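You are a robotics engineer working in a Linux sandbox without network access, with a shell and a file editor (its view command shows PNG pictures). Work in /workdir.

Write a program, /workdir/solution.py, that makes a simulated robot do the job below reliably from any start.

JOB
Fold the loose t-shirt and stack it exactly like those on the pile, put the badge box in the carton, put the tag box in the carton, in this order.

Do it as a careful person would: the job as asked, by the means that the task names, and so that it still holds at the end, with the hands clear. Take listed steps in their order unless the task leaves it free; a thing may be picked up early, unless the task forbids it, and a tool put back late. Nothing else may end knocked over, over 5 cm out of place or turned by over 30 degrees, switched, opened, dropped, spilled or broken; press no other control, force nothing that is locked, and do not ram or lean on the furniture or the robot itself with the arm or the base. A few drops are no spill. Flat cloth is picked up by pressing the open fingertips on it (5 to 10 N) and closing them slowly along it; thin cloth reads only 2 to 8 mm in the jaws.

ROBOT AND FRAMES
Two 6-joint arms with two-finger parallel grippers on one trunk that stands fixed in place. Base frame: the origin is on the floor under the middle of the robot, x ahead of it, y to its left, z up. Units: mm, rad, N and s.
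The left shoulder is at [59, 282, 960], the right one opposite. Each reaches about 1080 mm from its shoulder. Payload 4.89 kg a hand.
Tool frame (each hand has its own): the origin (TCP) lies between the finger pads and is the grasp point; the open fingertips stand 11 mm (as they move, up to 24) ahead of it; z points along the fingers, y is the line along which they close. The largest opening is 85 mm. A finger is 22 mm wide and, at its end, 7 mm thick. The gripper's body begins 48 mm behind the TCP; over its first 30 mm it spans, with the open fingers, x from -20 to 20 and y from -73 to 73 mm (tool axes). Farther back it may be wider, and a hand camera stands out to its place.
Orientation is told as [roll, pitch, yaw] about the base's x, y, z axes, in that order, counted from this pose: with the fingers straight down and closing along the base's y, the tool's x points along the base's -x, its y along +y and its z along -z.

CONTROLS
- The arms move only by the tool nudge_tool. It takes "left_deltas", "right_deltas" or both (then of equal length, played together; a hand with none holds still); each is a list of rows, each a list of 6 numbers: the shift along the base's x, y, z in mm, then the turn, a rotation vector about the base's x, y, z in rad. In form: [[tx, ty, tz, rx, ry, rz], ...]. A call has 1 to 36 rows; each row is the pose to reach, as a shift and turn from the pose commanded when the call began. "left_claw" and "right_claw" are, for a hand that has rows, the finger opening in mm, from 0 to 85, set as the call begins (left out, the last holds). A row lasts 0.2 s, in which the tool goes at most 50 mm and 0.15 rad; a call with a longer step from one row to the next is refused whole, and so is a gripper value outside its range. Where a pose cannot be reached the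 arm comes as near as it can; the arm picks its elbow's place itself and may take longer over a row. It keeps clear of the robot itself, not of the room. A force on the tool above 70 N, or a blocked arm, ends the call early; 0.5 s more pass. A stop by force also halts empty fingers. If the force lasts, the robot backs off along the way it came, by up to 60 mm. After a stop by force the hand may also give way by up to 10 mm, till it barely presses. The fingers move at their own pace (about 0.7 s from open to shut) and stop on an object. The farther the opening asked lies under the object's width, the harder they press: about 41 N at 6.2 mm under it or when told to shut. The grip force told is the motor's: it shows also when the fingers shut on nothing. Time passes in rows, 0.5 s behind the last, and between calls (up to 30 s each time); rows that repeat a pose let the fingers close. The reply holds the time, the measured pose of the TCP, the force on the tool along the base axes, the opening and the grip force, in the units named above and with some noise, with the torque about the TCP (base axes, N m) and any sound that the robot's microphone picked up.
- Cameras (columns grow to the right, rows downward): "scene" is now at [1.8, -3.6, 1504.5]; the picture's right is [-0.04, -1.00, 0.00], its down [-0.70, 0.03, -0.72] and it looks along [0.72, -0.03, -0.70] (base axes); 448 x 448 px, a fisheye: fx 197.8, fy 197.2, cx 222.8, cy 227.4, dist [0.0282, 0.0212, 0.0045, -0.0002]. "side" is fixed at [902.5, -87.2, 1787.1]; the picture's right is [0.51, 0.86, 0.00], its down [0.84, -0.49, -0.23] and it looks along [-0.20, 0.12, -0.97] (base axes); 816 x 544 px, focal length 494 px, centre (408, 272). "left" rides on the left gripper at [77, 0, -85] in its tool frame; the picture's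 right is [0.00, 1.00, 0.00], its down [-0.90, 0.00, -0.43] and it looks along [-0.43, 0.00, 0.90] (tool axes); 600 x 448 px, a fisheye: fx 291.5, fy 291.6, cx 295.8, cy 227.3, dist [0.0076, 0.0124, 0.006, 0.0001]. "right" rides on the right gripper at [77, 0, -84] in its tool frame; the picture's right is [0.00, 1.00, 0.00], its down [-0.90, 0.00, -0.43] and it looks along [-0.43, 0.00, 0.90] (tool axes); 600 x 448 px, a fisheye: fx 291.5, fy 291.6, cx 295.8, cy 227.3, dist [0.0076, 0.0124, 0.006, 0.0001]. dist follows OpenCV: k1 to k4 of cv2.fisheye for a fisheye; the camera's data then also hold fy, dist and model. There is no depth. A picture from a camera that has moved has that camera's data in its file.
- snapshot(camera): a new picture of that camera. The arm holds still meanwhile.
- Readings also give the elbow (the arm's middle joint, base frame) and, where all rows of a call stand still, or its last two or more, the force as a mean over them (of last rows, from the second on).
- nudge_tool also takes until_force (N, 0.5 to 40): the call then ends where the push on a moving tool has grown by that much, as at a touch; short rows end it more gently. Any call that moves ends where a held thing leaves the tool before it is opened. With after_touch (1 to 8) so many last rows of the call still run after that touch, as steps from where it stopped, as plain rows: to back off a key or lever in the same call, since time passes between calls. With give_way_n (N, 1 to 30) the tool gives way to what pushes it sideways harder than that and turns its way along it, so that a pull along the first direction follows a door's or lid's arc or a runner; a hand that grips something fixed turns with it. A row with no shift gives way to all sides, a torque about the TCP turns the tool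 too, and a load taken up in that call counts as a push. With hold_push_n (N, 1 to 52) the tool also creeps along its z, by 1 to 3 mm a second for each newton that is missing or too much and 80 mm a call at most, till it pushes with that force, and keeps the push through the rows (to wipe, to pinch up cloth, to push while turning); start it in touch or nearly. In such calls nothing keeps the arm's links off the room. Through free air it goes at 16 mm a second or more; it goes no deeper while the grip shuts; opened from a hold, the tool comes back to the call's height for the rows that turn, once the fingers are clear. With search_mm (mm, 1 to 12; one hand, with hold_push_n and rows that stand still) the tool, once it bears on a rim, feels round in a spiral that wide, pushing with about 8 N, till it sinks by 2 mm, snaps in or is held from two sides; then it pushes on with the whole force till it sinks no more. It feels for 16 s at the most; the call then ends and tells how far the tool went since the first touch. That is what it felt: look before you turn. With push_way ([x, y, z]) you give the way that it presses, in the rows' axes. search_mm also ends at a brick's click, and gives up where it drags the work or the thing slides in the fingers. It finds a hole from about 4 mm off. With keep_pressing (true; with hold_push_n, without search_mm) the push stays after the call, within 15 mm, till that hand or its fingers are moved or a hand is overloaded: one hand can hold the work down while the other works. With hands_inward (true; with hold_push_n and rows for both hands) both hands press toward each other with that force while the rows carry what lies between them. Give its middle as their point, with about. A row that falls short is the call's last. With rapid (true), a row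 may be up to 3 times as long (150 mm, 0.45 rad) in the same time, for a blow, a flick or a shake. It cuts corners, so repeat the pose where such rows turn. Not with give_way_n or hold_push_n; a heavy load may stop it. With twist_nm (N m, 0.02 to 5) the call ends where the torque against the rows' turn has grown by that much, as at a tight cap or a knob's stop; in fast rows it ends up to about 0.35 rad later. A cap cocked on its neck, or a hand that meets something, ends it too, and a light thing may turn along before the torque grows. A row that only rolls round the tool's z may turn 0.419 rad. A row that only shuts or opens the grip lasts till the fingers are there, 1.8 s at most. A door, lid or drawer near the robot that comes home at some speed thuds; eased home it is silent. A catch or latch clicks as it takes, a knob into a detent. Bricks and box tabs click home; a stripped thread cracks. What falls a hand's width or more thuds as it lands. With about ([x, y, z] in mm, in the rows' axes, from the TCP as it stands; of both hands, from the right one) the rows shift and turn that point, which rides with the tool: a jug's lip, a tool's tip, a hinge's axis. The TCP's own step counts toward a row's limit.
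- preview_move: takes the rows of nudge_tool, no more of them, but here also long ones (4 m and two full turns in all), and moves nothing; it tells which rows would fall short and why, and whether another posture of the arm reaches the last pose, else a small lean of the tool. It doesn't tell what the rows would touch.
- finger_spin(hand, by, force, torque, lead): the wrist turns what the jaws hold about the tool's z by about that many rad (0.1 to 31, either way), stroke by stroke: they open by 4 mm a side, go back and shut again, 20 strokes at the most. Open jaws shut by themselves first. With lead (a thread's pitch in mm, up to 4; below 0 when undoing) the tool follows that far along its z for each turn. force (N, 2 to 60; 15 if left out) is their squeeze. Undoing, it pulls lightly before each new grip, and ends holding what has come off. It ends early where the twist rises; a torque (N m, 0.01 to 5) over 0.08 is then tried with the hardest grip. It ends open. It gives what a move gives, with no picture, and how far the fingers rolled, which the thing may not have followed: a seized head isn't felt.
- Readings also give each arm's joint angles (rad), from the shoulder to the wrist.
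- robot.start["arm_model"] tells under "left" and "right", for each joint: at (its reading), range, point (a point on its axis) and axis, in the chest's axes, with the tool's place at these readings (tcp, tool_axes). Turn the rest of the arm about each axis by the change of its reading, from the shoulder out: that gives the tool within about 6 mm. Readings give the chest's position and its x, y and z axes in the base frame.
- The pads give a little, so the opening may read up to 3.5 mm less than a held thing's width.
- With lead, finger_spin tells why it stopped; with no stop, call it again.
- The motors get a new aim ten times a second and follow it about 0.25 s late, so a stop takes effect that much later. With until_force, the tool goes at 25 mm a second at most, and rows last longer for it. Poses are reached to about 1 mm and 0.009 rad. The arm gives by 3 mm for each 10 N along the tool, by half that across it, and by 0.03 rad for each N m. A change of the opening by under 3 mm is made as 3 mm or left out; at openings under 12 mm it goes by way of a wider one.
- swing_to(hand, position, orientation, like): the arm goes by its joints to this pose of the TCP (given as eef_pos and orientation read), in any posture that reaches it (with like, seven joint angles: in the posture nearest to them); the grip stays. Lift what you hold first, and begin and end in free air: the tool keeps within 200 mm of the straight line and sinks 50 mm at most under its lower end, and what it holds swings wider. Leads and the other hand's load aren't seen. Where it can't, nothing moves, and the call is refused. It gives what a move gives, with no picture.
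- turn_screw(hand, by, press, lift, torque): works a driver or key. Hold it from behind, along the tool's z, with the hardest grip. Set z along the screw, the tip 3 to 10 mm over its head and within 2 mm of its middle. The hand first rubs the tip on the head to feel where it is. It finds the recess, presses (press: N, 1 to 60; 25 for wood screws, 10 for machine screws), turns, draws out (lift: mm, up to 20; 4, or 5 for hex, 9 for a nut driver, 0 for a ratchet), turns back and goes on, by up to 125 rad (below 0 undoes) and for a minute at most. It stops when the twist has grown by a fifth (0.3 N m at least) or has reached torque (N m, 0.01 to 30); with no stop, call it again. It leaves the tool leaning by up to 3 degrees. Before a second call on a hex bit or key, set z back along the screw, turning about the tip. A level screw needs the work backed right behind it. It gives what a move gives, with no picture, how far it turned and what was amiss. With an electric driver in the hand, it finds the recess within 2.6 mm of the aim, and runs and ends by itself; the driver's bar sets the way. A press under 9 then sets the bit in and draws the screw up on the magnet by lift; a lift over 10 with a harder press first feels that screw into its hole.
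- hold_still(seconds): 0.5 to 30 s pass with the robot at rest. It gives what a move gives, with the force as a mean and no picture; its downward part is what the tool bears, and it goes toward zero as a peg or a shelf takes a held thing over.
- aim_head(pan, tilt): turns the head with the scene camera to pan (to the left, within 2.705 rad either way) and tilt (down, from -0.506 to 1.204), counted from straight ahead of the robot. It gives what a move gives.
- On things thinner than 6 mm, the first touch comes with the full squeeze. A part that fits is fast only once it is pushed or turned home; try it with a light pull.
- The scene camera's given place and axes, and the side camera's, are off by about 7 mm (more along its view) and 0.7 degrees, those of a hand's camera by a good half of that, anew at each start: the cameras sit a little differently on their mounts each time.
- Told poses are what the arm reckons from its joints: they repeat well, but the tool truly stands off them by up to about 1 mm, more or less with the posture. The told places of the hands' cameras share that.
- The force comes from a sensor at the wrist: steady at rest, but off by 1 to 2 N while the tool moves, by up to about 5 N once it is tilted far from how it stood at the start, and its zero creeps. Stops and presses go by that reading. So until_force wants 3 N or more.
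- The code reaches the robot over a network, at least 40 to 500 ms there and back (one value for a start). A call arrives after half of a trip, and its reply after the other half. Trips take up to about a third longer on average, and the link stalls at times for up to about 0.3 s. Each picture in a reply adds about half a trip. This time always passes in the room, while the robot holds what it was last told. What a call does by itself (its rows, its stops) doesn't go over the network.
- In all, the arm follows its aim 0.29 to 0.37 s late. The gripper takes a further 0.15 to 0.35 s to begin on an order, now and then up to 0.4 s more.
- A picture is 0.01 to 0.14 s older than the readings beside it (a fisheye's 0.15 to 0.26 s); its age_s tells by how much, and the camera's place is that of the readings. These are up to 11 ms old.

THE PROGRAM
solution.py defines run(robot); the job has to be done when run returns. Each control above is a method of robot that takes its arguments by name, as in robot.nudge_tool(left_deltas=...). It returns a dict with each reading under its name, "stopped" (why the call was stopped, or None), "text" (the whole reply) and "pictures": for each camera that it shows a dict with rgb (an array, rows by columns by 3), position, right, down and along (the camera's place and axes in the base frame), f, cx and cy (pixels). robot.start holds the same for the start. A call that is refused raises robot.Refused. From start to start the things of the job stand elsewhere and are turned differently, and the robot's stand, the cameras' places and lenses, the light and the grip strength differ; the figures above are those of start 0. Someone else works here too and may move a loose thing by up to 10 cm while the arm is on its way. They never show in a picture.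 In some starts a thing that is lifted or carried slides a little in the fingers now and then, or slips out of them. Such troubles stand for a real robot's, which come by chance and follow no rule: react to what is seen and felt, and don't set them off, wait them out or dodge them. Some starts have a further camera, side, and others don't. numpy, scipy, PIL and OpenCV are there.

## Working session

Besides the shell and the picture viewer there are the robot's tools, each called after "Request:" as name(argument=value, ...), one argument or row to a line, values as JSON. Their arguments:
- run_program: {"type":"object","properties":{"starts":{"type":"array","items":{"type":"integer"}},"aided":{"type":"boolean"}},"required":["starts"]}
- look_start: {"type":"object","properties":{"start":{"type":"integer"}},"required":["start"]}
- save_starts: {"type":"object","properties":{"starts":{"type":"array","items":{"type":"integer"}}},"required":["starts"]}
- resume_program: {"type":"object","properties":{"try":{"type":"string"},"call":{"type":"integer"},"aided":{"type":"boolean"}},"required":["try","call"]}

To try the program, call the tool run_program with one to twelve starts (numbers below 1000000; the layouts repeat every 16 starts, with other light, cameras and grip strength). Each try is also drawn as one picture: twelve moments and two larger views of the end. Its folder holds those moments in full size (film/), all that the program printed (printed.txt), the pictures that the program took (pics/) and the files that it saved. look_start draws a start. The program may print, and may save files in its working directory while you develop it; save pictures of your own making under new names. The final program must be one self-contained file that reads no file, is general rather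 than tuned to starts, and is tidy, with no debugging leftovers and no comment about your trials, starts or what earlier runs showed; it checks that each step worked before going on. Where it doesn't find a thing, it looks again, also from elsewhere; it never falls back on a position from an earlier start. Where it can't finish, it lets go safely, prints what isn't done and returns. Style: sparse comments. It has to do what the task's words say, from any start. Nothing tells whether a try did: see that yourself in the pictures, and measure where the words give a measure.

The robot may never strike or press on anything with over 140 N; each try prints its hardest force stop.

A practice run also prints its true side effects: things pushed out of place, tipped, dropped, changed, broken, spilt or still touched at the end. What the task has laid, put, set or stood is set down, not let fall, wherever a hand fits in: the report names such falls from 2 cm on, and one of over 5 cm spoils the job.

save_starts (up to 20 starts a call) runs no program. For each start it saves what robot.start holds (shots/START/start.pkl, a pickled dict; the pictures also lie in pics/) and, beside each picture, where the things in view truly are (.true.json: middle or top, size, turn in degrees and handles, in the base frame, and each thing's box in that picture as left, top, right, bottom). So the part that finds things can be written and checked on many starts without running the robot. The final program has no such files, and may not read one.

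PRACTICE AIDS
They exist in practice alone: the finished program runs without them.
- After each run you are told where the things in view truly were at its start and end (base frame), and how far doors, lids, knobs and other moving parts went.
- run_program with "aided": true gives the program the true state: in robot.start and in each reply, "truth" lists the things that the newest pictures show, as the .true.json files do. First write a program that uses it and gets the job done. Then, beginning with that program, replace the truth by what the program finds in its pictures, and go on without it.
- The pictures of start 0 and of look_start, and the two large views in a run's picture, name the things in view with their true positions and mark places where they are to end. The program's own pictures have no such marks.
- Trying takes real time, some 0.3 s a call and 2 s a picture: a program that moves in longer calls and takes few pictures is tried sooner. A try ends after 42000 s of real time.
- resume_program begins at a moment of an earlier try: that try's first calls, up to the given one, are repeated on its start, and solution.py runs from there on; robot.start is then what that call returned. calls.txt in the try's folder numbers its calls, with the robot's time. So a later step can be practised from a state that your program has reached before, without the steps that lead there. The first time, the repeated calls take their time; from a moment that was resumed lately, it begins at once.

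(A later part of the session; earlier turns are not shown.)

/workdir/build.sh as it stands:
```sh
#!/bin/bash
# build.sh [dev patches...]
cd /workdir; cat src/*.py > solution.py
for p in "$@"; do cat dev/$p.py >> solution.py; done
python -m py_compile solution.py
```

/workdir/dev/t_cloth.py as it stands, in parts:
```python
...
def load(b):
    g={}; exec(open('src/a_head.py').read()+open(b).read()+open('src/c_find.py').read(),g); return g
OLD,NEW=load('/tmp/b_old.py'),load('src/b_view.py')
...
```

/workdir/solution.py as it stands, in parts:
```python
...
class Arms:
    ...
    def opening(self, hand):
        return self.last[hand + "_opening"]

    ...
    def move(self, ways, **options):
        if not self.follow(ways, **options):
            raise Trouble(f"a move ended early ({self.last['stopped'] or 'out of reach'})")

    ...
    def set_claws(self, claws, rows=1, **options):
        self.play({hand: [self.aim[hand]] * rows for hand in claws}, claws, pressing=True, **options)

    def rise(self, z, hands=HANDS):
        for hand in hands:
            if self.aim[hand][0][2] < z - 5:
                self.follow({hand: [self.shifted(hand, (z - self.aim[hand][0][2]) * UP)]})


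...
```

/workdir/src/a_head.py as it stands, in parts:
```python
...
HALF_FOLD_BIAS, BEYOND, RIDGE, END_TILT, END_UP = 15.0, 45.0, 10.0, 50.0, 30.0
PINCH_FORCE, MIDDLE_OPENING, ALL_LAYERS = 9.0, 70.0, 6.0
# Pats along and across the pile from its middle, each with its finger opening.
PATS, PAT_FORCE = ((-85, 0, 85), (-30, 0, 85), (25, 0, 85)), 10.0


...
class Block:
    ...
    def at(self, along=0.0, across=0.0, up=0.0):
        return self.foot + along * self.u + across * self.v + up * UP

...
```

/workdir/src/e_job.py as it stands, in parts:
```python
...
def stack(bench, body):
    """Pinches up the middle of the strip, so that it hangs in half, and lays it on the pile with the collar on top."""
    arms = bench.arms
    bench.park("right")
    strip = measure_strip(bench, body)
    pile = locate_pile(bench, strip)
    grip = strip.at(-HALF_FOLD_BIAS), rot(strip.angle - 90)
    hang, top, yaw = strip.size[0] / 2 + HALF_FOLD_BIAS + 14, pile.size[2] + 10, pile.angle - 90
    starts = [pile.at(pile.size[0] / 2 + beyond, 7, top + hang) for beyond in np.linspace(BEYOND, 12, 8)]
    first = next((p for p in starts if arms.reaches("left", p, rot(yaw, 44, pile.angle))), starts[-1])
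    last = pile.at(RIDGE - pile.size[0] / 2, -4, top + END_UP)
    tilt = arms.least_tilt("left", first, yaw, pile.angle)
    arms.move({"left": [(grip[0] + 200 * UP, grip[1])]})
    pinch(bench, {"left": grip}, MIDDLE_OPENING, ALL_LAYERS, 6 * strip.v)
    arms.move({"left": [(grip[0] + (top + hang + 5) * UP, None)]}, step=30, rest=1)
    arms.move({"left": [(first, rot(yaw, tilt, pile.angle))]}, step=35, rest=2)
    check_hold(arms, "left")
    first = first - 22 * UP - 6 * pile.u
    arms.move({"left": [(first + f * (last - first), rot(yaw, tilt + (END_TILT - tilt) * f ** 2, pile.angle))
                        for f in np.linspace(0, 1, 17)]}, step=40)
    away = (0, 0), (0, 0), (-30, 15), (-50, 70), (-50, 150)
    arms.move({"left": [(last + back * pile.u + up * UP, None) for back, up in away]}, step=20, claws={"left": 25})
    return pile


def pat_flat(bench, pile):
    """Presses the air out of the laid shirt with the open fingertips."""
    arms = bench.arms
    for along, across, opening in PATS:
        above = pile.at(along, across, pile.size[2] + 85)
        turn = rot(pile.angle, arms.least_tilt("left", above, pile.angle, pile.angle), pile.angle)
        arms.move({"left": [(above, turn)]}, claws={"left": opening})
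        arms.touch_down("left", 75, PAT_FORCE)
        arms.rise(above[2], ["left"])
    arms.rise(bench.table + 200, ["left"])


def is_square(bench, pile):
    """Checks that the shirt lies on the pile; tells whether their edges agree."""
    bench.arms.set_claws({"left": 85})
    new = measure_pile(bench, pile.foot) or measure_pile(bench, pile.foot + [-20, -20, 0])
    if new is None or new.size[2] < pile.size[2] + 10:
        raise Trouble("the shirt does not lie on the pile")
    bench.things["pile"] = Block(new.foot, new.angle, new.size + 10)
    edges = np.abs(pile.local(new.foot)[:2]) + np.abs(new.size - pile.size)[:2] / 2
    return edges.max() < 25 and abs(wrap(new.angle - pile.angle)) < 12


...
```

Request:
run_program(
  starts=[2,8,1,12,14,7],
  aided=true,
)

```text
start 2: the program ran to its end; ended at 142 s after 73 calls; force stops 0; side effects: none; picture: runs/026_start2/film.png
truly, at the start (base frame, mm): yellow t-shirt middle [841.0, 99.0, 747.0], its own corners (two of the hem, then the upper outer ends) [[610.0, 265.0, 747.0], [610.0, -68.0, 747.0], [956.0, -154.0, 748.0], [956.0, 351.0, 748.0]], the middle of its top edge [1044.0, 99.0, 747.0], 100% lying open; badge box middle [679.0, -129.0, 758.0], turned -78.0 degrees; order carton top [959.0, -283.0, 749.0], turned -119.0 degrees; tag box middle [778.0, 381.0, 758.0], turned -79.0 degrees; folded yellow t-shirt middle [964.0, 514.0, 776.0], turned -88.0 degrees; folded yellow t-shirt middle [963.0, 518.0, 755.0], turned -91.0 degrees
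truly, at the end (base frame, mm): yellow t-shirt middle [961.0, 518.0, 799.0], its own corners (two of the hem, then the upper outer ends) [[1035.0, 527.0, 791.0], [1036.0, 526.0, 797.0], [1027.0, 574.0, 799.0], [1023.0, 456.0, 801.0]], the middle of its top edge [1073.0, 542.0, 788.0], 26% lying open; badge box middle [679.0, -129.0, 758.0], turned -78.0 degrees; order carton top [959.0, -283.0, 749.0], turned -119.0 degrees; tag box middle [778.0, 381.0, 758.0], turned -79.0 degrees; folded yellow t-shirt middle [964.0, 514.0, 776.0], turned -88.0 degrees; folded yellow t-shirt middle [963.0, 518.0, 755.0], turned -91.0 degrees

start 8: the program ran to its end; ended at 133 s after 74 calls; force stops 0; side effects: none; picture: runs/026_start8/film.png
truly, at the start (base frame, mm): yellow t-shirt middle [841.0, 99.0, 747.0], its own corners (two of the hem, then the upper outer ends) [[610.0, 266.0, 747.0], [610.0, -67.0, 747.0], [956.0, -153.0, 748.0], [956.0, 351.0, 748.0]], the middle of its top edge [1044.0, 99.0, 747.0], 100% lying open; badge box middle [857.0, -179.0, 758.0], turned -94.0 degrees; order carton top [913.0, -331.0, 749.0], turned -85.0 degrees; tag box middle [747.0, 312.0, 758.0], turned -125.0 degrees; folded yellow t-shirt middle [971.0, 482.0, 776.0], turned -111.0 degrees; folded yellow t-shirt middle [970.0, 490.0, 755.0], turned -114.0 degrees; carton middle [913.0, -331.0, 767.0], turned -85.0 degrees
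truly, at the end (base frame, mm): yellow t-shirt middle [967.0, 488.0, 798.0], its own corners (two of the hem, then the upper outer ends) [[1036.0, 465.0, 791.0], [1038.0, 468.0, 798.0], [1041.0, 527.0, 796.0], [998.0, 412.0, 801.0]], the middle of its top edge [1079.0, 457.0, 788.0], 27% lying open; badge box middle [857.0, -179.0, 758.0], turned -94.0 degrees; order carton top [913.0, -331.0, 749.0], turned -85.0 degrees; tag box middle [747.0, 312.0, 758.0], turned -125.0 degrees; folded yellow t-shirt middle [971.0, 482.0, 776.0], turned -111.0 degrees; folded yellow t-shirt middle [970.0, 490.0, 755.0], turned -114.0 degrees

start 1: the program ran to its end; ended at 136 s after 73 calls; force stops 0; side effects: none; picture: runs/026_start1/film.png
truly, at the start (base frame, mm): yellow t-shirt middle [841.0, 99.0, 747.0], its own corners (two of the hem, then the upper outer ends) [[610.0, 265.0, 747.0], [610.0, -68.0, 747.0], [956.0, -154.0, 748.0], [956.0, 351.0, 748.0]], the middle of its top edge [1044.0, 99.0, 747.0], 100% lying open; badge box middle [713.0, -109.0, 758.0], turned -100.0 degrees; order carton top [953.0, -320.0, 749.0], turned -97.0 degrees; tag box middle [694.0, 301.0, 758.0], turned -111.0 degrees
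truly, at the end (base frame, mm): yellow t-shirt middle [906.0, 503.0, 799.0], its own corners (two of the hem, then the upper outer ends) [[986.0, 489.0, 797.0], [966.0, 502.0, 806.0], [967.0, 499.0, 800.0], [950.0, 434.0, 799.0]], the middle of its top edge [1013.0, 484.0, 789.0], 26% lying open; badge box middle [713.0, -109.0, 758.0], turned -100.0 degrees; order carton top [953.0, -320.0, 749.0], turned -97.0 degrees; tag box middle [694.0, 301.0, 758.0], turned -111.0 degrees; folded yellow t-shirt middle [912.0, 499.0, 776.0], turned -106.0 degrees; folded yellow t-shirt middle [910.0, 502.0, 755.0], turned -108.0 degrees

start 12: the program ran to its end; ended at 154 s after 73 calls; force stops 0; side effects: none; picture: runs/026_start12/film.png
truly, at the start (base frame, mm): yellow t-shirt middle [841.0, 99.0, 747.0], its own corners (two of the hem, then the upper outer ends) [[610.0, 265.0, 747.0], [610.0, -68.0, 747.0], [956.0, -154.0, 748.0], [956.0, 351.0, 748.0]], the middle of its top edge [1044.0, 99.0, 747.0], 100% lying open; badge box middle [842.0, -166.0, 758.0], turned -102.0 degrees; order carton top [894.0, -322.0, 749.0], turned -96.0 degrees; tag box middle [695.0, 350.0, 758.0], turned -66.0 degrees; carton middle [894.0, -322.0, 767.0], turned -96.0 degrees
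truly, at the end (base frame, mm): yellow t-shirt middle [958.0, 520.0, 798.0], its own corners (two of the hem, then the upper outer ends) [[1032.0, 515.0, 792.0], [1031.0, 513.0, 797.0], [1033.0, 553.0, 797.0], [997.0, 445.0, 798.0]], the middle of its top edge [1069.0, 489.0, 788.0], 27% lying open; badge box middle [842.0, -166.0, 758.0], turned -102.0 degrees; order carton top [894.0, -322.0, 749.0], turned -96.0 degrees; tag box middle [695.0, 350.0, 758.0], turned -66.0 degrees; folded yellow t-shirt middle [963.0, 516.0, 776.0], turned -107.0 degrees; folded yellow t-shirt middle [961.0, 521.0, 755.0], turned -110.0 degrees

start 14: the program ran to its end; ended at 143 s after 74 calls; force stops 0; side effects: none; picture: runs/026_start14/film.png
truly, at the start (base frame, mm): yellow t-shirt middle [841.0, 99.0, 747.0], its own corners (two of the hem, then the upper outer ends) [[610.0, 265.0, 747.0], [610.0, -68.0, 747.0], [956.0, -154.0, 748.0], [956.0, 351.0, 748.0]], the middle of its top edge [1044.0, 99.0, 747.0], 100% lying open; badge box middle [734.0, -141.0, 758.0], turned -113.0 degrees; order carton top [958.0, -259.0, 749.0], turned -108.0 degrees; tag box middle [761.0, 343.0, 758.0], turned -99.0 degrees; carton middle [958.0, -259.0, 767.0], turned -108.0 degrees
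truly, at the end (base frame, mm): yellow t-shirt middle [961.0, 467.0, 799.0], its own corners (two of the hem, then the upper outer ends) [[1029.0, 486.0, 790.0], [1027.0, 501.0, 798.0], [1001.0, 522.0, 799.0], [1030.0, 420.0, 797.0]], the middle of its top edge [1071.0, 497.0, 788.0], 27% lying open; badge box middle [734.0, -141.0, 758.0], turned -113.0 degrees; order carton top [958.0, -259.0, 749.0], turned -108.0 degrees; tag box middle [761.0, 343.0, 758.0], turned -99.0 degrees; folded yellow t-shirt middle [966.0, 467.0, 776.0], turned -78.0 degrees; folded yellow t-shirt middle [965.0, 477.0, 755.0], turned -80.0 degrees

start 7: the program ran to its end; ended at 156 s after 74 calls; force stops 0; side effects: none; picture: runs/026_start7/film.png
truly, at the start (base frame, mm): yellow t-shirt middle [841.0, 99.0, 747.0], its own corners (two of the hem, then the upper outer ends) [[610.0, 266.0, 747.0], [610.0, -67.0, 747.0], [956.0, -153.0, 748.0], [956.0, 351.0, 748.0]], the middle of its top edge [1044.0, 99.0, 747.0], 100% lying open; badge box middle [767.0, -171.0, 758.0], turned -82.0 degrees; order carton top [851.0, -327.0, 749.0], turned -87.0 degrees; tag box middle [780.0, 321.0, 758.0], turned -92.0 degrees; carton middle [851.0, -327.0, 767.0], turned -87.0 degrees
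truly, at the end (base frame, mm): yellow t-shirt middle [935.0, 501.0, 799.0], its own corners (two of the hem, then the upper outer ends) [[1005.0, 520.0, 791.0], [1008.0, 529.0, 798.0], [969.0, 570.0, 795.0], [1012.0, 460.0, 800.0]], the middle of its top edge [1045.0, 534.0, 788.0], 27% lying open; badge box middle [767.0, -171.0, 758.0], turned -82.0 degrees; order carton top [851.0, -327.0, 749.0], turned -87.0 degrees; tag box middle [780.0, 321.0, 758.0], turned -92.0 degrees; folded yellow t-shirt middle [938.0, 502.0, 776.0], turned -74.0 degrees; folded yellow t-shirt middle [937.0, 510.0, 755.0], turned -77.0 degrees
```

```bash
cd /workdir && cp solution_024.py solution.py; python dev/res_pat.py 026; cat runs/026_start*/printed.txt; for d in runs/026_start*; do echo $d $(grep -E "square_up.*,\[4[0-9.]+, 1[0-9.]+, 0" $d/log.txt | head -1 | cut -c16-) $(grep -E "play +l:\[8.*, 7[67].\..\].* o[0-9]\.[0-9]" $d/log.txt | grep -oE " o[0-9]\.[0-9]"); done
```

```text
1 REC0 top 824 z802 c[-7,1] [[93,96],[105,-84],[-106,75],[-100,-85]] neck[101,11] open 0.26
1 REC1 top 821 z800 c[-7,2] [[91,101],[106,-83],[-106,75],[-100,-86]] neck[99,13] open 0.26
1 REC2 top 819 z799 c[-7,2] [[92,101],[107,-81],[-106,75],[-100,-86]] neck[101,13] open 0.26
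2 REC0 top 821 z802 c[-4,3] [[103,99],[107,-85],[-110,70],[-100,-73]] neck[107,21] open 0.26
2 REC1 top 817 z799 c[-3,4] [[102,103],[108,-84],[-105,78],[-99,-74]] neck[107,24] open 0.26
2 REC2 top 818 z799 c[-3,4] [[103,103],[109,-85],[-105,78],[-99,-74]] neck[110,24] open 0.26
7 REC0 top 821 z801 c[-3,0] [[101,95],[108,-89],[-101,80],[-106,-75]] neck[111,2] open 0.26
7 REC1 top 818 z799 c[-3,0] [[101,96],[108,-89],[-101,81],[-106,-75]] neck[111,2] open 0.26
7 REC2 top 818 z799 c[-3,0] [[103,97],[109,-89],[-100,81],[-105,-75]] neck[112,1] open 0.27
8 REC0 top 821 z802 c[-7,4] [[96,100],[109,-83],[-111,77],[-97,-76]] neck[106,14] open 0.26
8 REC1 top 817 z799 c[-6,4] [[97,102],[109,-83],[-112,77],[-100,-77]] neck[107,14] open 0.26
8 REC2 top 816 z798 c[-6,4] [[98,102],[110,-83],[-112,77],[-100,-76]] neck[110,15] open 0.27
12 REC0 top 819 z801 c[-7,2] [[98,96],[105,-91],[-109,76],[-103,-76]] neck[110,4] open 0.27
12 REC1 top 815 z798 c[-6,2] [[99,97],[106,-92],[-113,77],[-102,-76]] neck[109,5] open 0.27
12 REC2 top 814 z798 c[-6,2] [[100,97],[107,-92],[-111,79],[-102,-76]] neck[109,5] open 0.27
14 REC0 top 825 z802 c[-5,0] [[106,83],[107,-89],[-105,77],[-98,-82]] neck[108,7] open 0.26
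14 REC1 top 821 z800 c[-5,1] [[105,85],[108,-89],[-106,77],[-98,-84]] neck[108,8] open 0.27
14 REC2 top 819 z799 c[-5,1] [[95,97],[108,-90],[-105,77],[-97,-84]] neck[109,8] open 0.27
runs/026_start1 B([828.5, 110.3, 751.3],-0.7,[440.0, 163.0, 0.0]) o6.5
runs/026_start12 B([827.0, 111.5, 751.3],-1.1,[444.0, 160.0, 0.0]) o7.3
runs/026_start14 B([825.1, 111.0, 751.1],-0.9,[436.0, 156.0, 0.0]) o7.4
runs/026_start2 B([829.0, 107.3, 751.0],-0.6,[438.0, 153.0, 0.0]) o8.4
runs/026_start7 B([830.0, 108.7, 751.4],-0.6,[441.0, 158.0, 0.0]) o7.9
runs/026_start8 B([827.0, 113.1, 750.7],-0.4,[439.0, 159.0, 0.0]) o8.0
```

View /tmp/a.png

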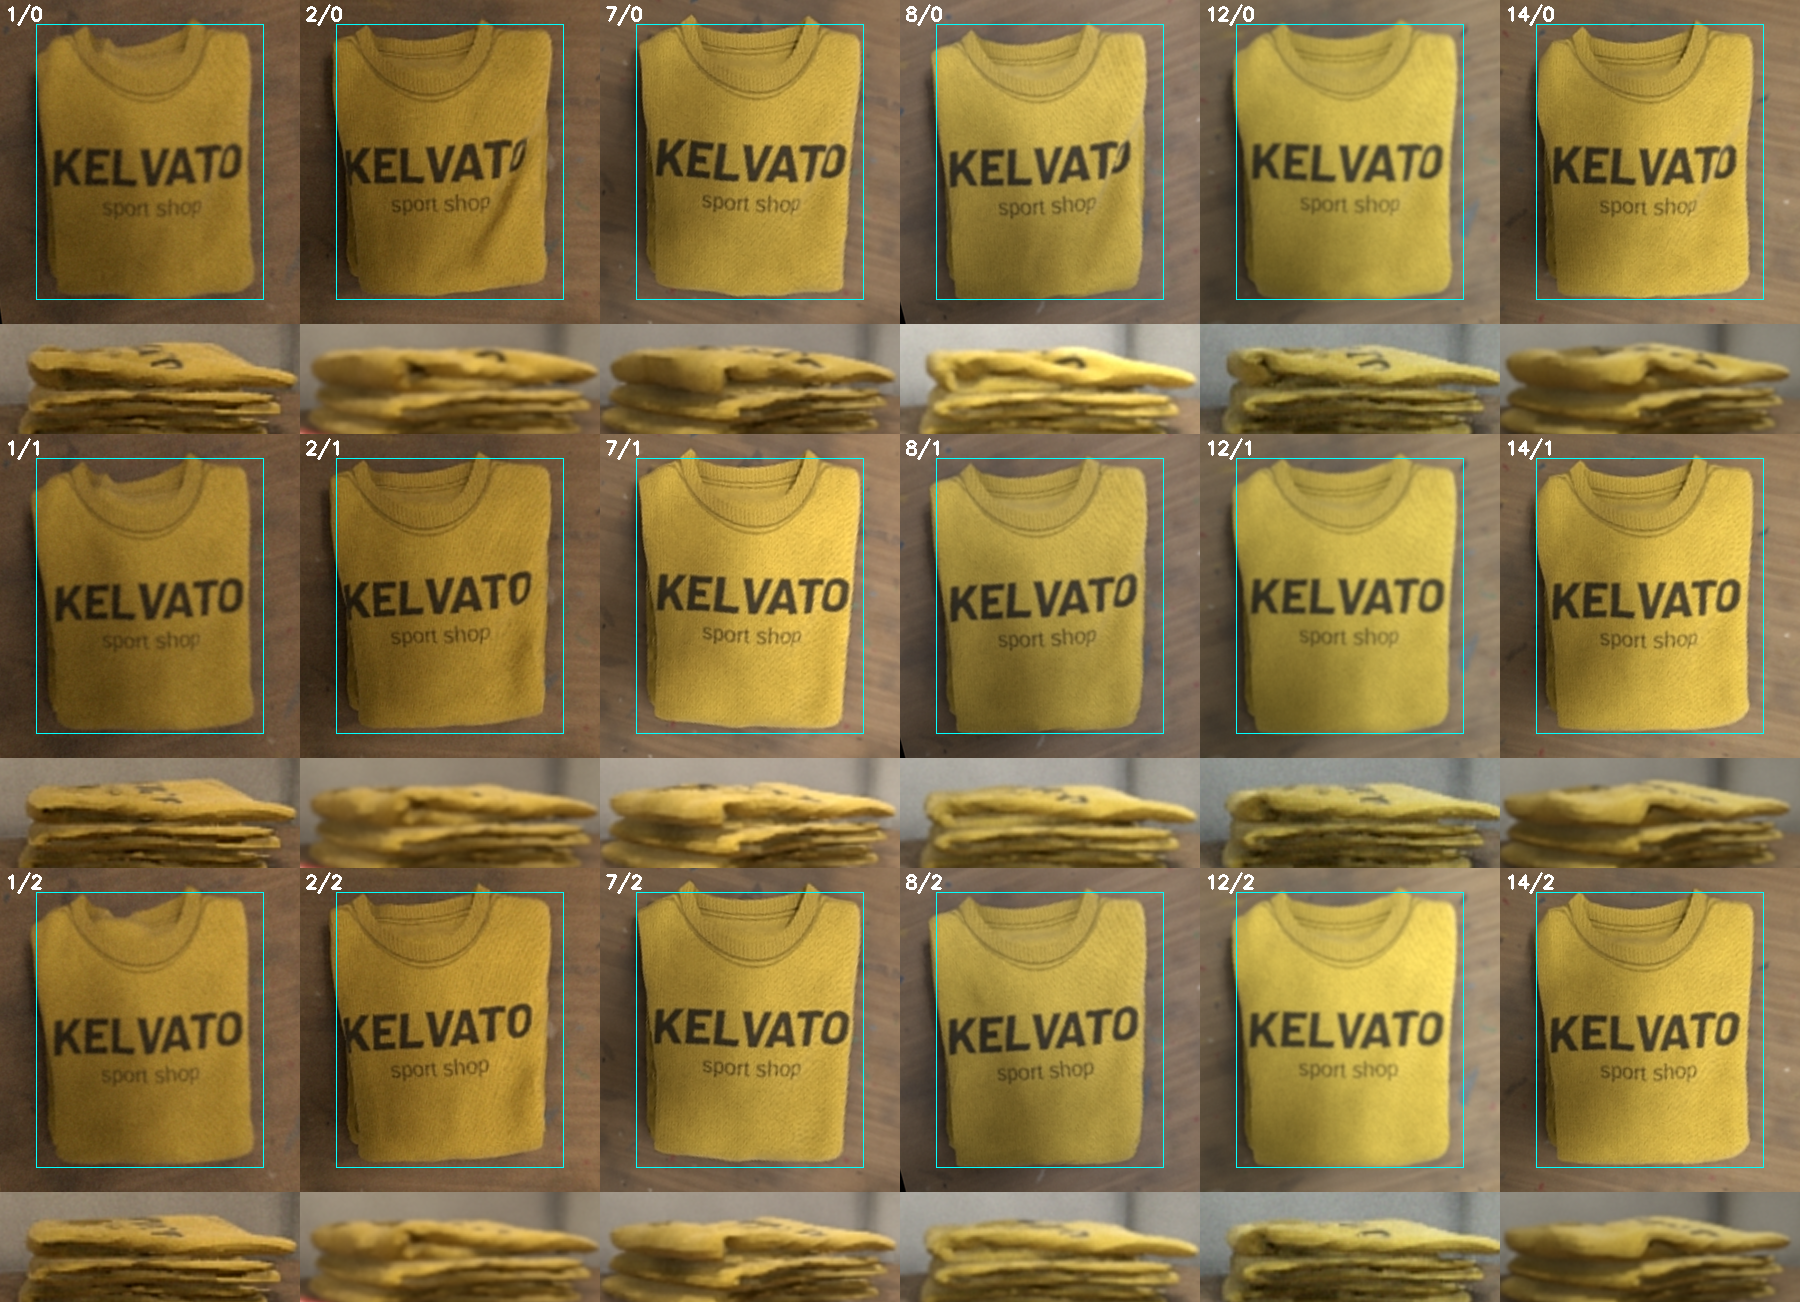

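```bash
cd /workdir && python - <<'E'
s=open('src/e_job.py').read()
s=s.replace('''    for along, across, opening in PATS:
        above = pile.at(along, across, pile.size[2] + 85)
''','''    for along in (-85, -30, 20, 55):
        above = pile.at(along, 0, pile.size[2] + 85)
''').replace('arms.move({"left": [(above, turn)]}, claws={"left": opening})','arms.move({"left": [(above, turn)]}, claws={"left": 85})')
s=s.replace('''    bench.arms.set_claws({"left": 85})
    new = measure_pile''','''    new = measure_pile''')
s=s.replace('pile.size[0] / 2 + beyond, 7, top + hang','pile.size[0] / 2 + beyond, 5, top + hang')
open('src/e_job.py','w').write(s)
s=open('src/a_head.py').read()
s=s.replace('''PINCH_FORCE, MIDDLE_OPENING, ALL_LAYERS = 9.0, 70.0, 6.0
# Pats along and across the pile from its middle, each with its finger opening.
PATS, PAT_FORCE = ((-85, 0, 85), (-30, 0, 85), (25, 0, 85)), 10.0
''','''PINCH_FORCE, PAT_FORCE, MIDDLE_OPENING, ALL_LAYERS = 9.0, 10.0, 70.0, 6.0
''')
open('src/a_head.py','w').write(s)
E
./build.sh log && timeout 400 python dev/dry2.py 8 2>&1 | tail -3; ./build.sh && diff solution_024.py solution.py; cp solution.py solution_027.py
```

```text
short left [1016.  469.  903.]
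short left [1016.  469.  944.]
stopped: the shirt does not lie on the pile; not done: fold and stack the t-shirt, put the badge box in the carton, put the tag box in the carton
23c23
< PINCH_FORCE, MIDDLE_OPENING, ALL_LAYERS = 9.0, 70.0, 6.0
---
> PINCH_FORCE, PAT_FORCE, MIDDLE_OPENING, ALL_LAYERS = 9.0, 10.0, 70.0, 6.0
656c656
<     starts = [pile.at(pile.size[0] / 2 + beyond, 7, top + hang) for beyond in np.linspace(BEYOND, 12, 8)]
---
>     starts = [pile.at(pile.size[0] / 2 + beyond, 5, top + hang) for beyond in np.linspace(BEYOND, 12, 8)]
672a673,684
> def pat_flat(bench, pile):
>     """Presses the air out of the laid shirt with the open fingertips."""
>     arms = bench.arms
>     for along in (-85, -30, 20, 55):
>         above = pile.at(along, 0, pile.size[2] + 85)
>         turn = rot(pile.angle, arms.least_tilt("left", above, pile.angle, pile.angle), pile.angle)
>         arms.move({"left": [(above, turn)]}, claws={"left": 85})
>         arms.touch_down("left", 75, PAT_FORCE)
>         arms.rise(above[2], ["left"])
>     arms.rise(bench.table + 200, ["left"])
> 
> 
675d686
<     bench.arms.set_claws({"left": 85})
919c930,932
<         if not is_square(bench, bench.watchful(stack, body)):
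---
>         pile = bench.watchful(stack, body)
>         pat_flat(bench, pile)
>         if not is_square(bench, pile):
```

```bash
cd /workdir && python - <<'E'
s=open('src/e_job.py').read()
s=s.replace('''        arms.rise(above[2], ["left"])
    arms.rise(bench.table + 200, ["left"])
''','''        arms.rise(above[2], ["left"])
''')
open('src/e_job.py','w').write(s)
E
./build.sh log && timeout 400 python dev/dry2.py 8 2>&1 | tail -3; ./build.sh && cp solution.py solution_027.py && grep -c "dev only" solution.py
```

```text
stopped: the shirt does not lie on the pile; not done: fold and stack the t-shirt, put the badge box in the carton, put the tag box in the carton
0
```

Request:
run_program(
  starts=[1012,1013,1014,1015,1016,1017,1018,1019,1020,1021,1022,1023],
)

```text
start 1012: the program ran to its end; ended at 219 s after 118 calls; force stops 0; side effects: none; picture: runs/027_start1012/film.png
truly, at the start (base frame, mm): yellow t-shirt middle [841.0, 99.0, 747.0], its own corners (two of the hem, then the upper outer ends) [[610.0, 265.0, 747.0], [610.0, -68.0, 747.0], [956.0, -154.0, 748.0], [956.0, 351.0, 748.0]], the middle of its top edge [1044.0, 99.0, 747.0], 100% lying open; badge box middle [725.0, -143.0, 758.0], turned -99.0 degrees; order carton top [892.0, -336.0, 749.0], turned -60.0 degrees; tag box middle [824.0, 316.0, 758.0], turned -97.0 degrees; carton middle [892.0, -336.0, 767.0], turned -60.0 degrees; folded yellow t-shirt middle [774.0, 520.0, 776.0], turned -101.0 degrees; folded yellow t-shirt middle [772.0, 519.0, 755.0], turned -103.0 degrees
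truly, at the end (base frame, mm): yellow t-shirt middle [771.0, 516.0, 800.0], its own corners (two of the hem, then the upper outer ends) [[813.0, 529.0, 798.0], [815.0, 521.0, 800.0], [823.0, 535.0, 789.0], [817.0, 438.0, 799.0]], the middle of its top edge [887.0, 481.0, 785.0], 27% lying open; badge box middle [918.0, -321.0, 762.0], turned -150.0 degrees; order carton top [892.0, -336.0, 749.0], turned -60.0 degrees; tag box middle [856.0, -356.0, 762.0], turned -59.0 degrees; folded yellow t-shirt middle [774.0, 520.0, 776.0], turned -101.0 degrees; folded yellow t-shirt middle [772.0, 520.0, 755.0], turned -103.0 degrees; carton middle [892.0, -336.0, 767.0], turned -60.0 degrees

start 1013: the program ran to its end; ended at 230 s after 118 calls; force stops 0; side effects: none; picture: runs/027_start1013/film.png
truly, at the start (base frame, mm): yellow t-shirt middle [841.0, 99.0, 747.0], its own corners (two of the hem, then the upper outer ends) [[610.0, 265.0, 747.0], [610.0, -68.0, 747.0], [956.0, -154.0, 748.0], [956.0, 351.0, 748.0]], the middle of its top edge [1044.0, 99.0, 747.0], 100% lying open; badge box middle [807.0, -151.0, 758.0], turned -84.0 degrees; order carton top [954.0, -313.0, 749.0], turned -110.0 degrees; tag box middle [722.0, 304.0, 758.0], turned -60.0 degrees; folded yellow t-shirt middle [770.0, 505.0, 776.0], turned -69.0 degrees; folded yellow t-shirt middle [768.0, 510.0, 755.0], turned -72.0 degrees
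truly, at the end (base frame, mm): yellow t-shirt middle [766.0, 504.0, 799.0], its own corners (two of the hem, then the upper outer ends) [[821.0, 539.0, 789.0], [828.0, 532.0, 792.0], [812.0, 560.0, 793.0], [843.0, 464.0, 803.0]], the middle of its top edge [878.0, 553.0, 786.0], 28% lying open; badge box middle [982.0, -323.0, 762.0], turned -20.0 degrees; order carton top [954.0, -313.0, 749.0], turned -110.0 degrees; tag box middle [921.0, -301.0, 762.0], turned -20.0 degrees; folded yellow t-shirt middle [770.0, 505.0, 776.0], turned -69.0 degrees; folded yellow t-shirt middle [768.0, 510.0, 755.0], turned -72.0 degrees; carton middle [954.0, -313.0, 767.0], turned -110.0 degrees

start 1014: the program ran to its end; ended at 280 s after 118 calls; force stops 0; side effects: none; picture: runs/027_start1014/film.png
truly, at the start (base frame, mm): yellow t-shirt middle [841.0, 99.0, 747.0], its own corners (two of the hem, then the upper outer ends) [[610.0, 265.0, 747.0], [610.0, -68.0, 747.0], [956.0, -154.0, 748.0], [956.0, 351.0, 748.0]], the middle of its top edge [1044.0, 99.0, 747.0], 100% lying open; badge box middle [801.0, -201.0, 758.0], turned -69.0 degrees; order carton top [965.0, -288.0, 749.0], turned -54.0 degrees; tag box middle [846.0, 347.0, 758.0], turned -110.0 degrees; carton middle [965.0, -288.0, 767.0], turned -54.0 degrees; folded yellow t-shirt middle [800.0, 522.0, 776.0], turned -87.0 degrees; folded yellow t-shirt middle [800.0, 527.0, 755.0], turned -89.0 degrees
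truly, at the end (base frame, mm): yellow t-shirt middle [793.0, 522.0, 799.0], its own corners (two of the hem, then the upper outer ends) [[868.0, 535.0, 792.0], [869.0, 531.0, 797.0], [850.0, 555.0, 797.0], [851.0, 463.0, 801.0]], the middle of its top edge [910.0, 536.0, 788.0], 27% lying open; badge box middle [990.0, -268.0, 762.0], turned 37.0 degrees; order carton top [965.0, -288.0, 749.0], turned -54.0 degrees; tag box middle [940.0, -302.0, 762.0], turned -53.0 degrees; folded yellow t-shirt middle [800.0, 522.0, 776.0], turned -87.0 degrees; folded yellow t-shirt middle [800.0, 527.0, 755.0], turned -89.0 degrees

start 1015: the program ran to its end; ended at 252 s after 116 calls; force stops 0; side effects: none; picture: runs/027_start1015/film.png
truly, at the start (base frame, mm): yellow t-shirt middle [841.0, 99.0, 747.0], its own corners (two of the hem, then the upper outer ends) [[610.0, 265.0, 747.0], [610.0, -68.0, 747.0], [956.0, -154.0, 748.0], [956.0, 351.0, 748.0]], the middle of its top edge [1044.0, 99.0, 747.0], 100% lying open; badge box middle [767.0, -172.0, 758.0], turned -82.0 degrees; order carton top [851.0, -328.0, 749.0], turned -87.0 degrees; tag box middle [780.0, 320.0, 758.0], turned -92.0 degrees
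truly, at the end (base frame, mm): yellow t-shirt middle [933.0, 500.0, 798.0], its own corners (two of the hem, then the upper outer ends) [[1007.0, 535.0, 793.0], [1002.0, 530.0, 800.0], [981.0, 565.0, 796.0], [999.0, 455.0, 800.0]], the middle of its top edge [1046.0, 527.0, 788.0], 27% lying open; badge box middle [880.0, -326.0, 762.0], turned 3.0 degrees; order carton top [851.0, -328.0, 749.0], turned -87.0 degrees; tag box middle [815.0, -329.0, 762.0], turned -87.0 degrees; carton middle [851.0, -328.0, 767.0], turned -87.0 degrees; folded yellow t-shirt middle [939.0, 501.0, 776.0], turned -74.0 degrees; folded yellow t-shirt middle [937.0, 510.0, 755.0], turned -77.0 degrees

start 1016: the program ran to its end; ended at 291 s after 142 calls; force stops 0; side effects: none; picture: runs/027_start1016/film.png
truly, at the start (base frame, mm): yellow t-shirt middle [841.0, 99.0, 747.0], its own corners (two of the hem, then the upper outer ends) [[610.0, 265.0, 747.0], [610.0, -68.0, 747.0], [956.0, -154.0, 748.0], [956.0, 351.0, 748.0]], the middle of its top edge [1044.0, 99.0, 747.0], 100% lying open; badge box middle [857.0, -179.0, 758.0], turned -94.0 degrees; order carton top [913.0, -331.0, 749.0], turned -85.0 degrees; tag box middle [747.0, 311.0, 758.0], turned -125.0 degrees; carton middle [913.0, -331.0, 767.0], turned -85.0 degrees; folded yellow t-shirt middle [971.0, 482.0, 776.0], turned -111.0 degrees
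truly, at the end (base frame, mm): yellow t-shirt middle [964.0, 486.0, 800.0], its own corners (two of the hem, then the upper outer ends) [[1031.0, 460.0, 792.0], [1034.0, 467.0, 800.0], [1027.0, 506.0, 795.0], [991.0, 411.0, 800.0]], the middle of its top edge [1075.0, 452.0, 788.0], 27% lying open; badge box middle [946.0, -327.0, 762.0], turned -175.0 degrees; order carton top [913.0, -331.0, 749.0], turned -85.0 degrees; tag box middle [875.0, -332.0, 762.0], turned 5.0 degrees; carton middle [913.0, -331.0, 767.0], turned -85.0 degrees; folded yellow t-shirt middle [972.0, 482.0, 776.0], turned -111.0 degrees

start 1017: the program ran to its end; ended at 286 s after 127 calls; force stops 0; side effects: none; picture: runs/027_start1017/film.png
truly, at the start (base frame, mm): yellow t-shirt middle [841.0, 99.0, 747.0], its own corners (two of the hem, then the upper outer ends) [[610.0, 265.0, 747.0], [610.0, -68.0, 747.0], [956.0, -154.0, 748.0], [956.0, 351.0, 748.0]], the middle of its top edge [1044.0, 99.0, 747.0], 100% lying open; badge box middle [773.0, -164.0, 758.0], turned -74.0 degrees; order carton top [961.0, -299.0, 749.0], turned -88.0 degrees; tag box middle [755.0, 325.0, 758.0], turned -89.0 degrees; carton middle [961.0, -299.0, 767.0], turned -88.0 degrees
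truly, at the end (base frame, mm): yellow t-shirt middle [877.0, 503.0, 799.0], its own corners (two of the hem, then the upper outer ends) [[939.0, 489.0, 795.0], [944.0, 499.0, 799.0], [963.0, 503.0, 793.0], [926.0, 429.0, 801.0]], the middle of its top edge [990.0, 478.0, 787.0], 28% lying open; badge box middle [990.0, -297.0, 762.0], turned 1.0 degrees; order carton top [961.0, -299.0, 749.0], turned -88.0 degrees; tag box middle [926.0, -300.0, 762.0], turned -88.0 degrees; folded yellow t-shirt middle [878.0, 503.0, 776.0], turned -105.0 degrees; folded yellow t-shirt middle [876.0, 506.0, 755.0], turned -108.0 degrees

start 1018: the program ran to its end; ended at 283 s after 127 calls; force stops 0; side effects: none; picture: runs/027_start1018/film.png
truly, at the start (base frame, mm): yellow t-shirt middle [841.0, 99.0, 747.0], its own corners (two of the hem, then the upper outer ends) [[610.0, 265.0, 747.0], [610.0, -68.0, 747.0], [956.0, -154.0, 748.0], [956.0, 351.0, 748.0]], the middle of its top edge [1044.0, 99.0, 747.0], 100% lying open; badge box middle [853.0, -163.0, 758.0], turned -106.0 degrees; order carton top [958.0, -293.0, 749.0], turned -92.0 degrees; tag box middle [736.0, 347.0, 758.0], turned -58.0 degrees; carton middle [958.0, -293.0, 767.0], turned -92.0 degrees
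truly, at the end (base frame, mm): yellow t-shirt middle [887.0, 527.0, 799.0], its own corners (two of the hem, then the upper outer ends) [[951.0, 524.0, 799.0], [950.0, 519.0, 803.0], [955.0, 568.0, 797.0], [941.0, 456.0, 801.0]], the middle of its top edge [1004.0, 507.0, 784.0], 28% lying open; badge box middle [995.0, -293.0, 762.0], turned 178.0 degrees; order carton top [959.0, -293.0, 749.0], turned -92.0 degrees; tag box middle [923.0, -291.0, 762.0], turned -2.0 degrees; folded yellow t-shirt middle [887.0, 528.0, 776.0], turned -98.0 degrees; folded yellow t-shirt middle [885.0, 525.0, 755.0], turned -101.0 degrees

start 1019: the program ran to its end; ended at 234 s after 118 calls; force stops 0; side effects: none; picture: runs/027_start1019/film.png
truly, at the start (base frame, mm): yellow t-shirt middle [841.0, 99.0, 747.0], its own corners (two of the hem, then the upper outer ends) [[610.0, 265.0, 747.0], [610.0, -68.0, 747.0], [956.0, -154.0, 748.0], [956.0, 351.0, 748.0]], the middle of its top edge [1044.0, 99.0, 747.0], 100% lying open; badge box middle [761.0, -112.0, 758.0], turned -86.0 degrees; order carton top [946.0, -258.0, 749.0], turned -93.0 degrees; tag box middle [710.0, 345.0, 758.0], turned -109.0 degrees; carton middle [946.0, -258.0, 767.0], turned -93.0 degrees; folded yellow t-shirt middle [816.0, 511.0, 776.0], turned -85.0 degrees
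truly, at the end (base frame, mm): yellow t-shirt middle [809.0, 510.0, 799.0], its own corners (two of the hem, then the upper outer ends) [[882.0, 525.0, 791.0], [882.0, 527.0, 799.0], [876.0, 549.0, 798.0], [866.0, 457.0, 799.0]], the middle of its top edge [922.0, 520.0, 788.0], 27% lying open; badge box middle [985.0, -258.0, 762.0], turned -3.0 degrees; order carton top [946.0, -258.0, 749.0], turned -93.0 degrees; tag box middle [917.0, -254.0, 762.0], turned 177.0 degrees; folded yellow t-shirt middle [816.0, 511.0, 776.0], turned -85.0 degrees; folded yellow t-shirt middle [816.0, 517.0, 755.0], turned -88.0 degrees

start 1020: the program ran to its end; ended at 226 s after 116 calls; force stops 0; side effects: none; picture: runs/027_start1020/film.png
truly, at the start (base frame, mm): yellow t-shirt middle [841.0, 99.0, 747.0], its own corners (two of the hem, then the upper outer ends) [[610.0, 265.0, 747.0], [610.0, -68.0, 747.0], [956.0, -154.0, 748.0], [956.0, 351.0, 748.0]], the middle of its top edge [1044.0, 99.0, 747.0], 100% lying open; badge box middle [842.0, -166.0, 758.0], turned -102.0 degrees; order carton top [894.0, -322.0, 749.0], turned -96.0 degrees; tag box middle [695.0, 350.0, 758.0], turned -66.0 degrees; carton middle [894.0, -322.0, 767.0], turned -96.0 degrees; folded yellow t-shirt middle [963.0, 516.0, 776.0], turned -107.0 degrees
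truly, at the end (base frame, mm): yellow t-shirt middle [961.0, 518.0, 799.0], its own corners (two of the hem, then the upper outer ends) [[1031.0, 499.0, 789.0], [1034.0, 500.0, 799.0], [1042.0, 547.0, 797.0], [996.0, 444.0, 799.0]], the middle of its top edge [1071.0, 493.0, 788.0], 27% lying open; badge box middle [932.0, -325.0, 762.0], turned 174.0 degrees; order carton top [894.0, -322.0, 749.0], turned -96.0 degrees; tag box middle [859.0, -317.0, 762.0], turned -6.0 degrees; carton middle [894.0, -322.0, 767.0], turned -96.0 degrees; folded yellow t-shirt middle [963.0, 516.0, 776.0], turned -107.0 degrees

start 1021: the program ran to its end; ended at 228 s after 125 calls; force stops 0; side effects: none; picture: runs/027_start1021/film.png
truly, at the start (base frame, mm): yellow t-shirt middle [841.0, 99.0, 747.0], its own corners (two of the hem, then the upper outer ends) [[610.0, 265.0, 747.0], [610.0, -68.0, 747.0], [956.0, -154.0, 748.0], [956.0, 351.0, 748.0]], the middle of its top edge [1044.0, 99.0, 747.0], 100% lying open; badge box middle [823.0, -151.0, 758.0], turned -59.0 degrees; order carton top [875.0, -328.0, 749.0], turned -104.0 degrees; tag box middle [744.0, 316.0, 758.0], turned -100.0 degrees; carton middle [875.0, -328.0, 767.0], turned -104.0 degrees
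truly, at the end (base frame, mm): yellow t-shirt middle [847.0, 492.0, 799.0], its own corners (two of the hem, then the upper outer ends) [[915.0, 499.0, 798.0], [909.0, 501.0, 802.0], [902.0, 526.0, 795.0], [910.0, 431.0, 800.0]], the middle of its top edge [962.0, 482.0, 788.0], 27% lying open; badge box middle [905.0, -335.0, 762.0], turned -13.0 degrees; order carton top [876.0, -328.0, 749.0], turned -104.0 degrees; tag box middle [847.0, -320.0, 762.0], turned -103.0 degrees; folded yellow t-shirt middle [851.0, 489.0, 776.0], turned -94.0 degrees; folded yellow t-shirt middle [849.0, 488.0, 755.0], turned -97.0 degrees; carton middle [876.0, -328.0, 767.0], turned -104.0 degrees

start 1022: the program ran to its end; ended at 232 s after 127 calls; force stops 0; side effects: none; picture: runs/027_start1022/film.png
truly, at the start (base frame, mm): yellow t-shirt middle [841.0, 99.0, 747.0], its own corners (two of the hem, then the upper outer ends) [[610.0, 265.0, 747.0], [610.0, -68.0, 747.0], [956.0, -154.0, 748.0], [956.0, 351.0, 748.0]], the middle of its top edge [1044.0, 99.0, 747.0], 100% lying open; badge box middle [734.0, -141.0, 758.0], turned -113.0 degrees; order carton top [958.0, -259.0, 749.0], turned -108.0 degrees; tag box middle [761.0, 343.0, 758.0], turned -99.0 degrees; folded yellow t-shirt middle [966.0, 467.0, 776.0], turned -78.0 degrees; folded yellow t-shirt middle [965.0, 477.0, 755.0], turned -80.0 degrees
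truly, at the end (base frame, mm): yellow t-shirt middle [960.0, 469.0, 801.0], its own corners (two of the hem, then the upper outer ends) [[1026.0, 486.0, 791.0], [1018.0, 499.0, 808.0], [1001.0, 501.0, 799.0], [1026.0, 425.0, 800.0]], the middle of its top edge [1071.0, 501.0, 797.0], 26% lying open; badge box middle [987.0, -267.0, 762.0], turned 162.0 degrees; order carton top [959.0, -259.0, 749.0], turned -108.0 degrees; tag box middle [918.0, -245.0, 762.0], turned -107.0 degrees; folded yellow t-shirt middle [966.0, 467.0, 776.0], turned -78.0 degrees

start 1023: the program ran to its end; ended at 231 s after 116 calls; force stops 0; side effects: none; picture: runs/027_start1023/film.png
truly, at the start (base frame, mm): yellow t-shirt middle [841.0, 99.0, 747.0], its own corners (two of the hem, then the upper outer ends) [[610.0, 265.0, 747.0], [610.0, -68.0, 747.0], [956.0, -154.0, 748.0], [956.0, 351.0, 748.0]], the middle of its top edge [1044.0, 99.0, 747.0], 100% lying open; badge box middle [850.0, -162.0, 758.0], turned -92.0 degrees; order carton top [871.0, -343.0, 749.0], turned -75.0 degrees; tag box middle [682.0, 312.0, 758.0], turned -71.0 degrees; folded yellow t-shirt middle [827.0, 526.0, 776.0], turned -71.0 degrees; folded yellow t-shirt middle [825.0, 532.0, 755.0], turned -74.0 degrees
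truly, at the end (base frame, mm): yellow t-shirt middle [821.0, 525.0, 800.0], its own corners (two of the hem, then the upper outer ends) [[893.0, 548.0, 790.0], [895.0, 551.0, 796.0], [839.0, 585.0, 795.0], [896.0, 483.0, 802.0]], the middle of its top edge [932.0, 563.0, 788.0], 27% lying open; badge box middle [906.0, -332.0, 762.0], turned 15.0 degrees; order carton top [871.0, -343.0, 749.0], turned -75.0 degrees; tag box middle [834.0, -351.0, 762.0], turned -165.0 degrees; folded yellow t-shirt middle [827.0, 526.0, 776.0], turned -71.0 degrees; folded yellow t-shirt middle [825.0, 532.0, 755.0], turned -74.0 degrees; carton middle [871.0, -343.0, 767.0], turned -75.0 degrees
```

```bash
cd /workdir && cmp solution.py solution_027.py; for d in runs/027_start*; do echo "$d: [$(cat $d/printed.txt)]"; done; sed -i 's/c=cv2.resize(R\[.rgb.\]\[60:320,170:430\],(im.shape\[1\],im.shape\[1\]))\[30:-30\]/c=cv2.resize(R["rgb"][0:260,150:450],(im.shape[1],270))/' dev/final_check.py; python dev/final_check.py 027
```

```text
runs/027_start1012: []
runs/027_start1013: []
runs/027_start1014: []
runs/027_start1015: []
runs/027_start1016: []
runs/027_start1017: []
runs/027_start1018: []
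runs/027_start1019: []
runs/027_start1020: []
runs/027_start1021: []
runs/027_start1022: []
runs/027_start1023: []
1012 pile [222.0, 184.0, 29.0] new [222.0, 171.0, 68.0] off [9.0, -1.0] turn -3.4
1013 pile [220.0, 183.0, 32.0] new [232.0, 170.0, 64.0] off [7.0, 2.0] turn -0.4
1014 pile [220.0, 183.0, 37.0] new [231.0, 168.0, 67.0] off [4.0, 3.0] turn 1.2
1015 pile [220.0, 183.0, 42.0] new [229.0, 171.0, 72.0] off [3.0, 0.0] turn -2.3
1016 pile [222.0, 183.0, 38.0] new [223.0, 168.0, 71.0] off [2.0, 2.0] turn 0.5
1017 pile [220.0, 183.0, 32.0] new [228.0, 168.0, 63.0] off [6.0, 1.0] turn -1.4
1018 pile [220.0, 183.0, 35.0] new [228.0, 172.0, 66.0] off [8.0, 1.0] turn -2.3
1019 pile [221.0, 184.0, 34.0] new [223.0, 174.0, 66.0] off [3.0, -1.0] turn -3.3
1020 pile [223.0, 183.0, 35.0] new [223.0, 166.0, 67.0] off [5.0, 3.0] turn -0.4
1021 pile [221.0, 185.0, 31.0] new [227.0, 168.0, 64.0] off [6.0, 4.0] turn 0.5
1022 pile [220.0, 183.0, 36.0] new [220.0, 167.0, 68.0] off [3.0, 6.0] turn 2.7
1023 pile [220.0, 183.0, 41.0] new [229.0, 166.0, 71.0] off [5.0, 3.0] turn -1.4
```

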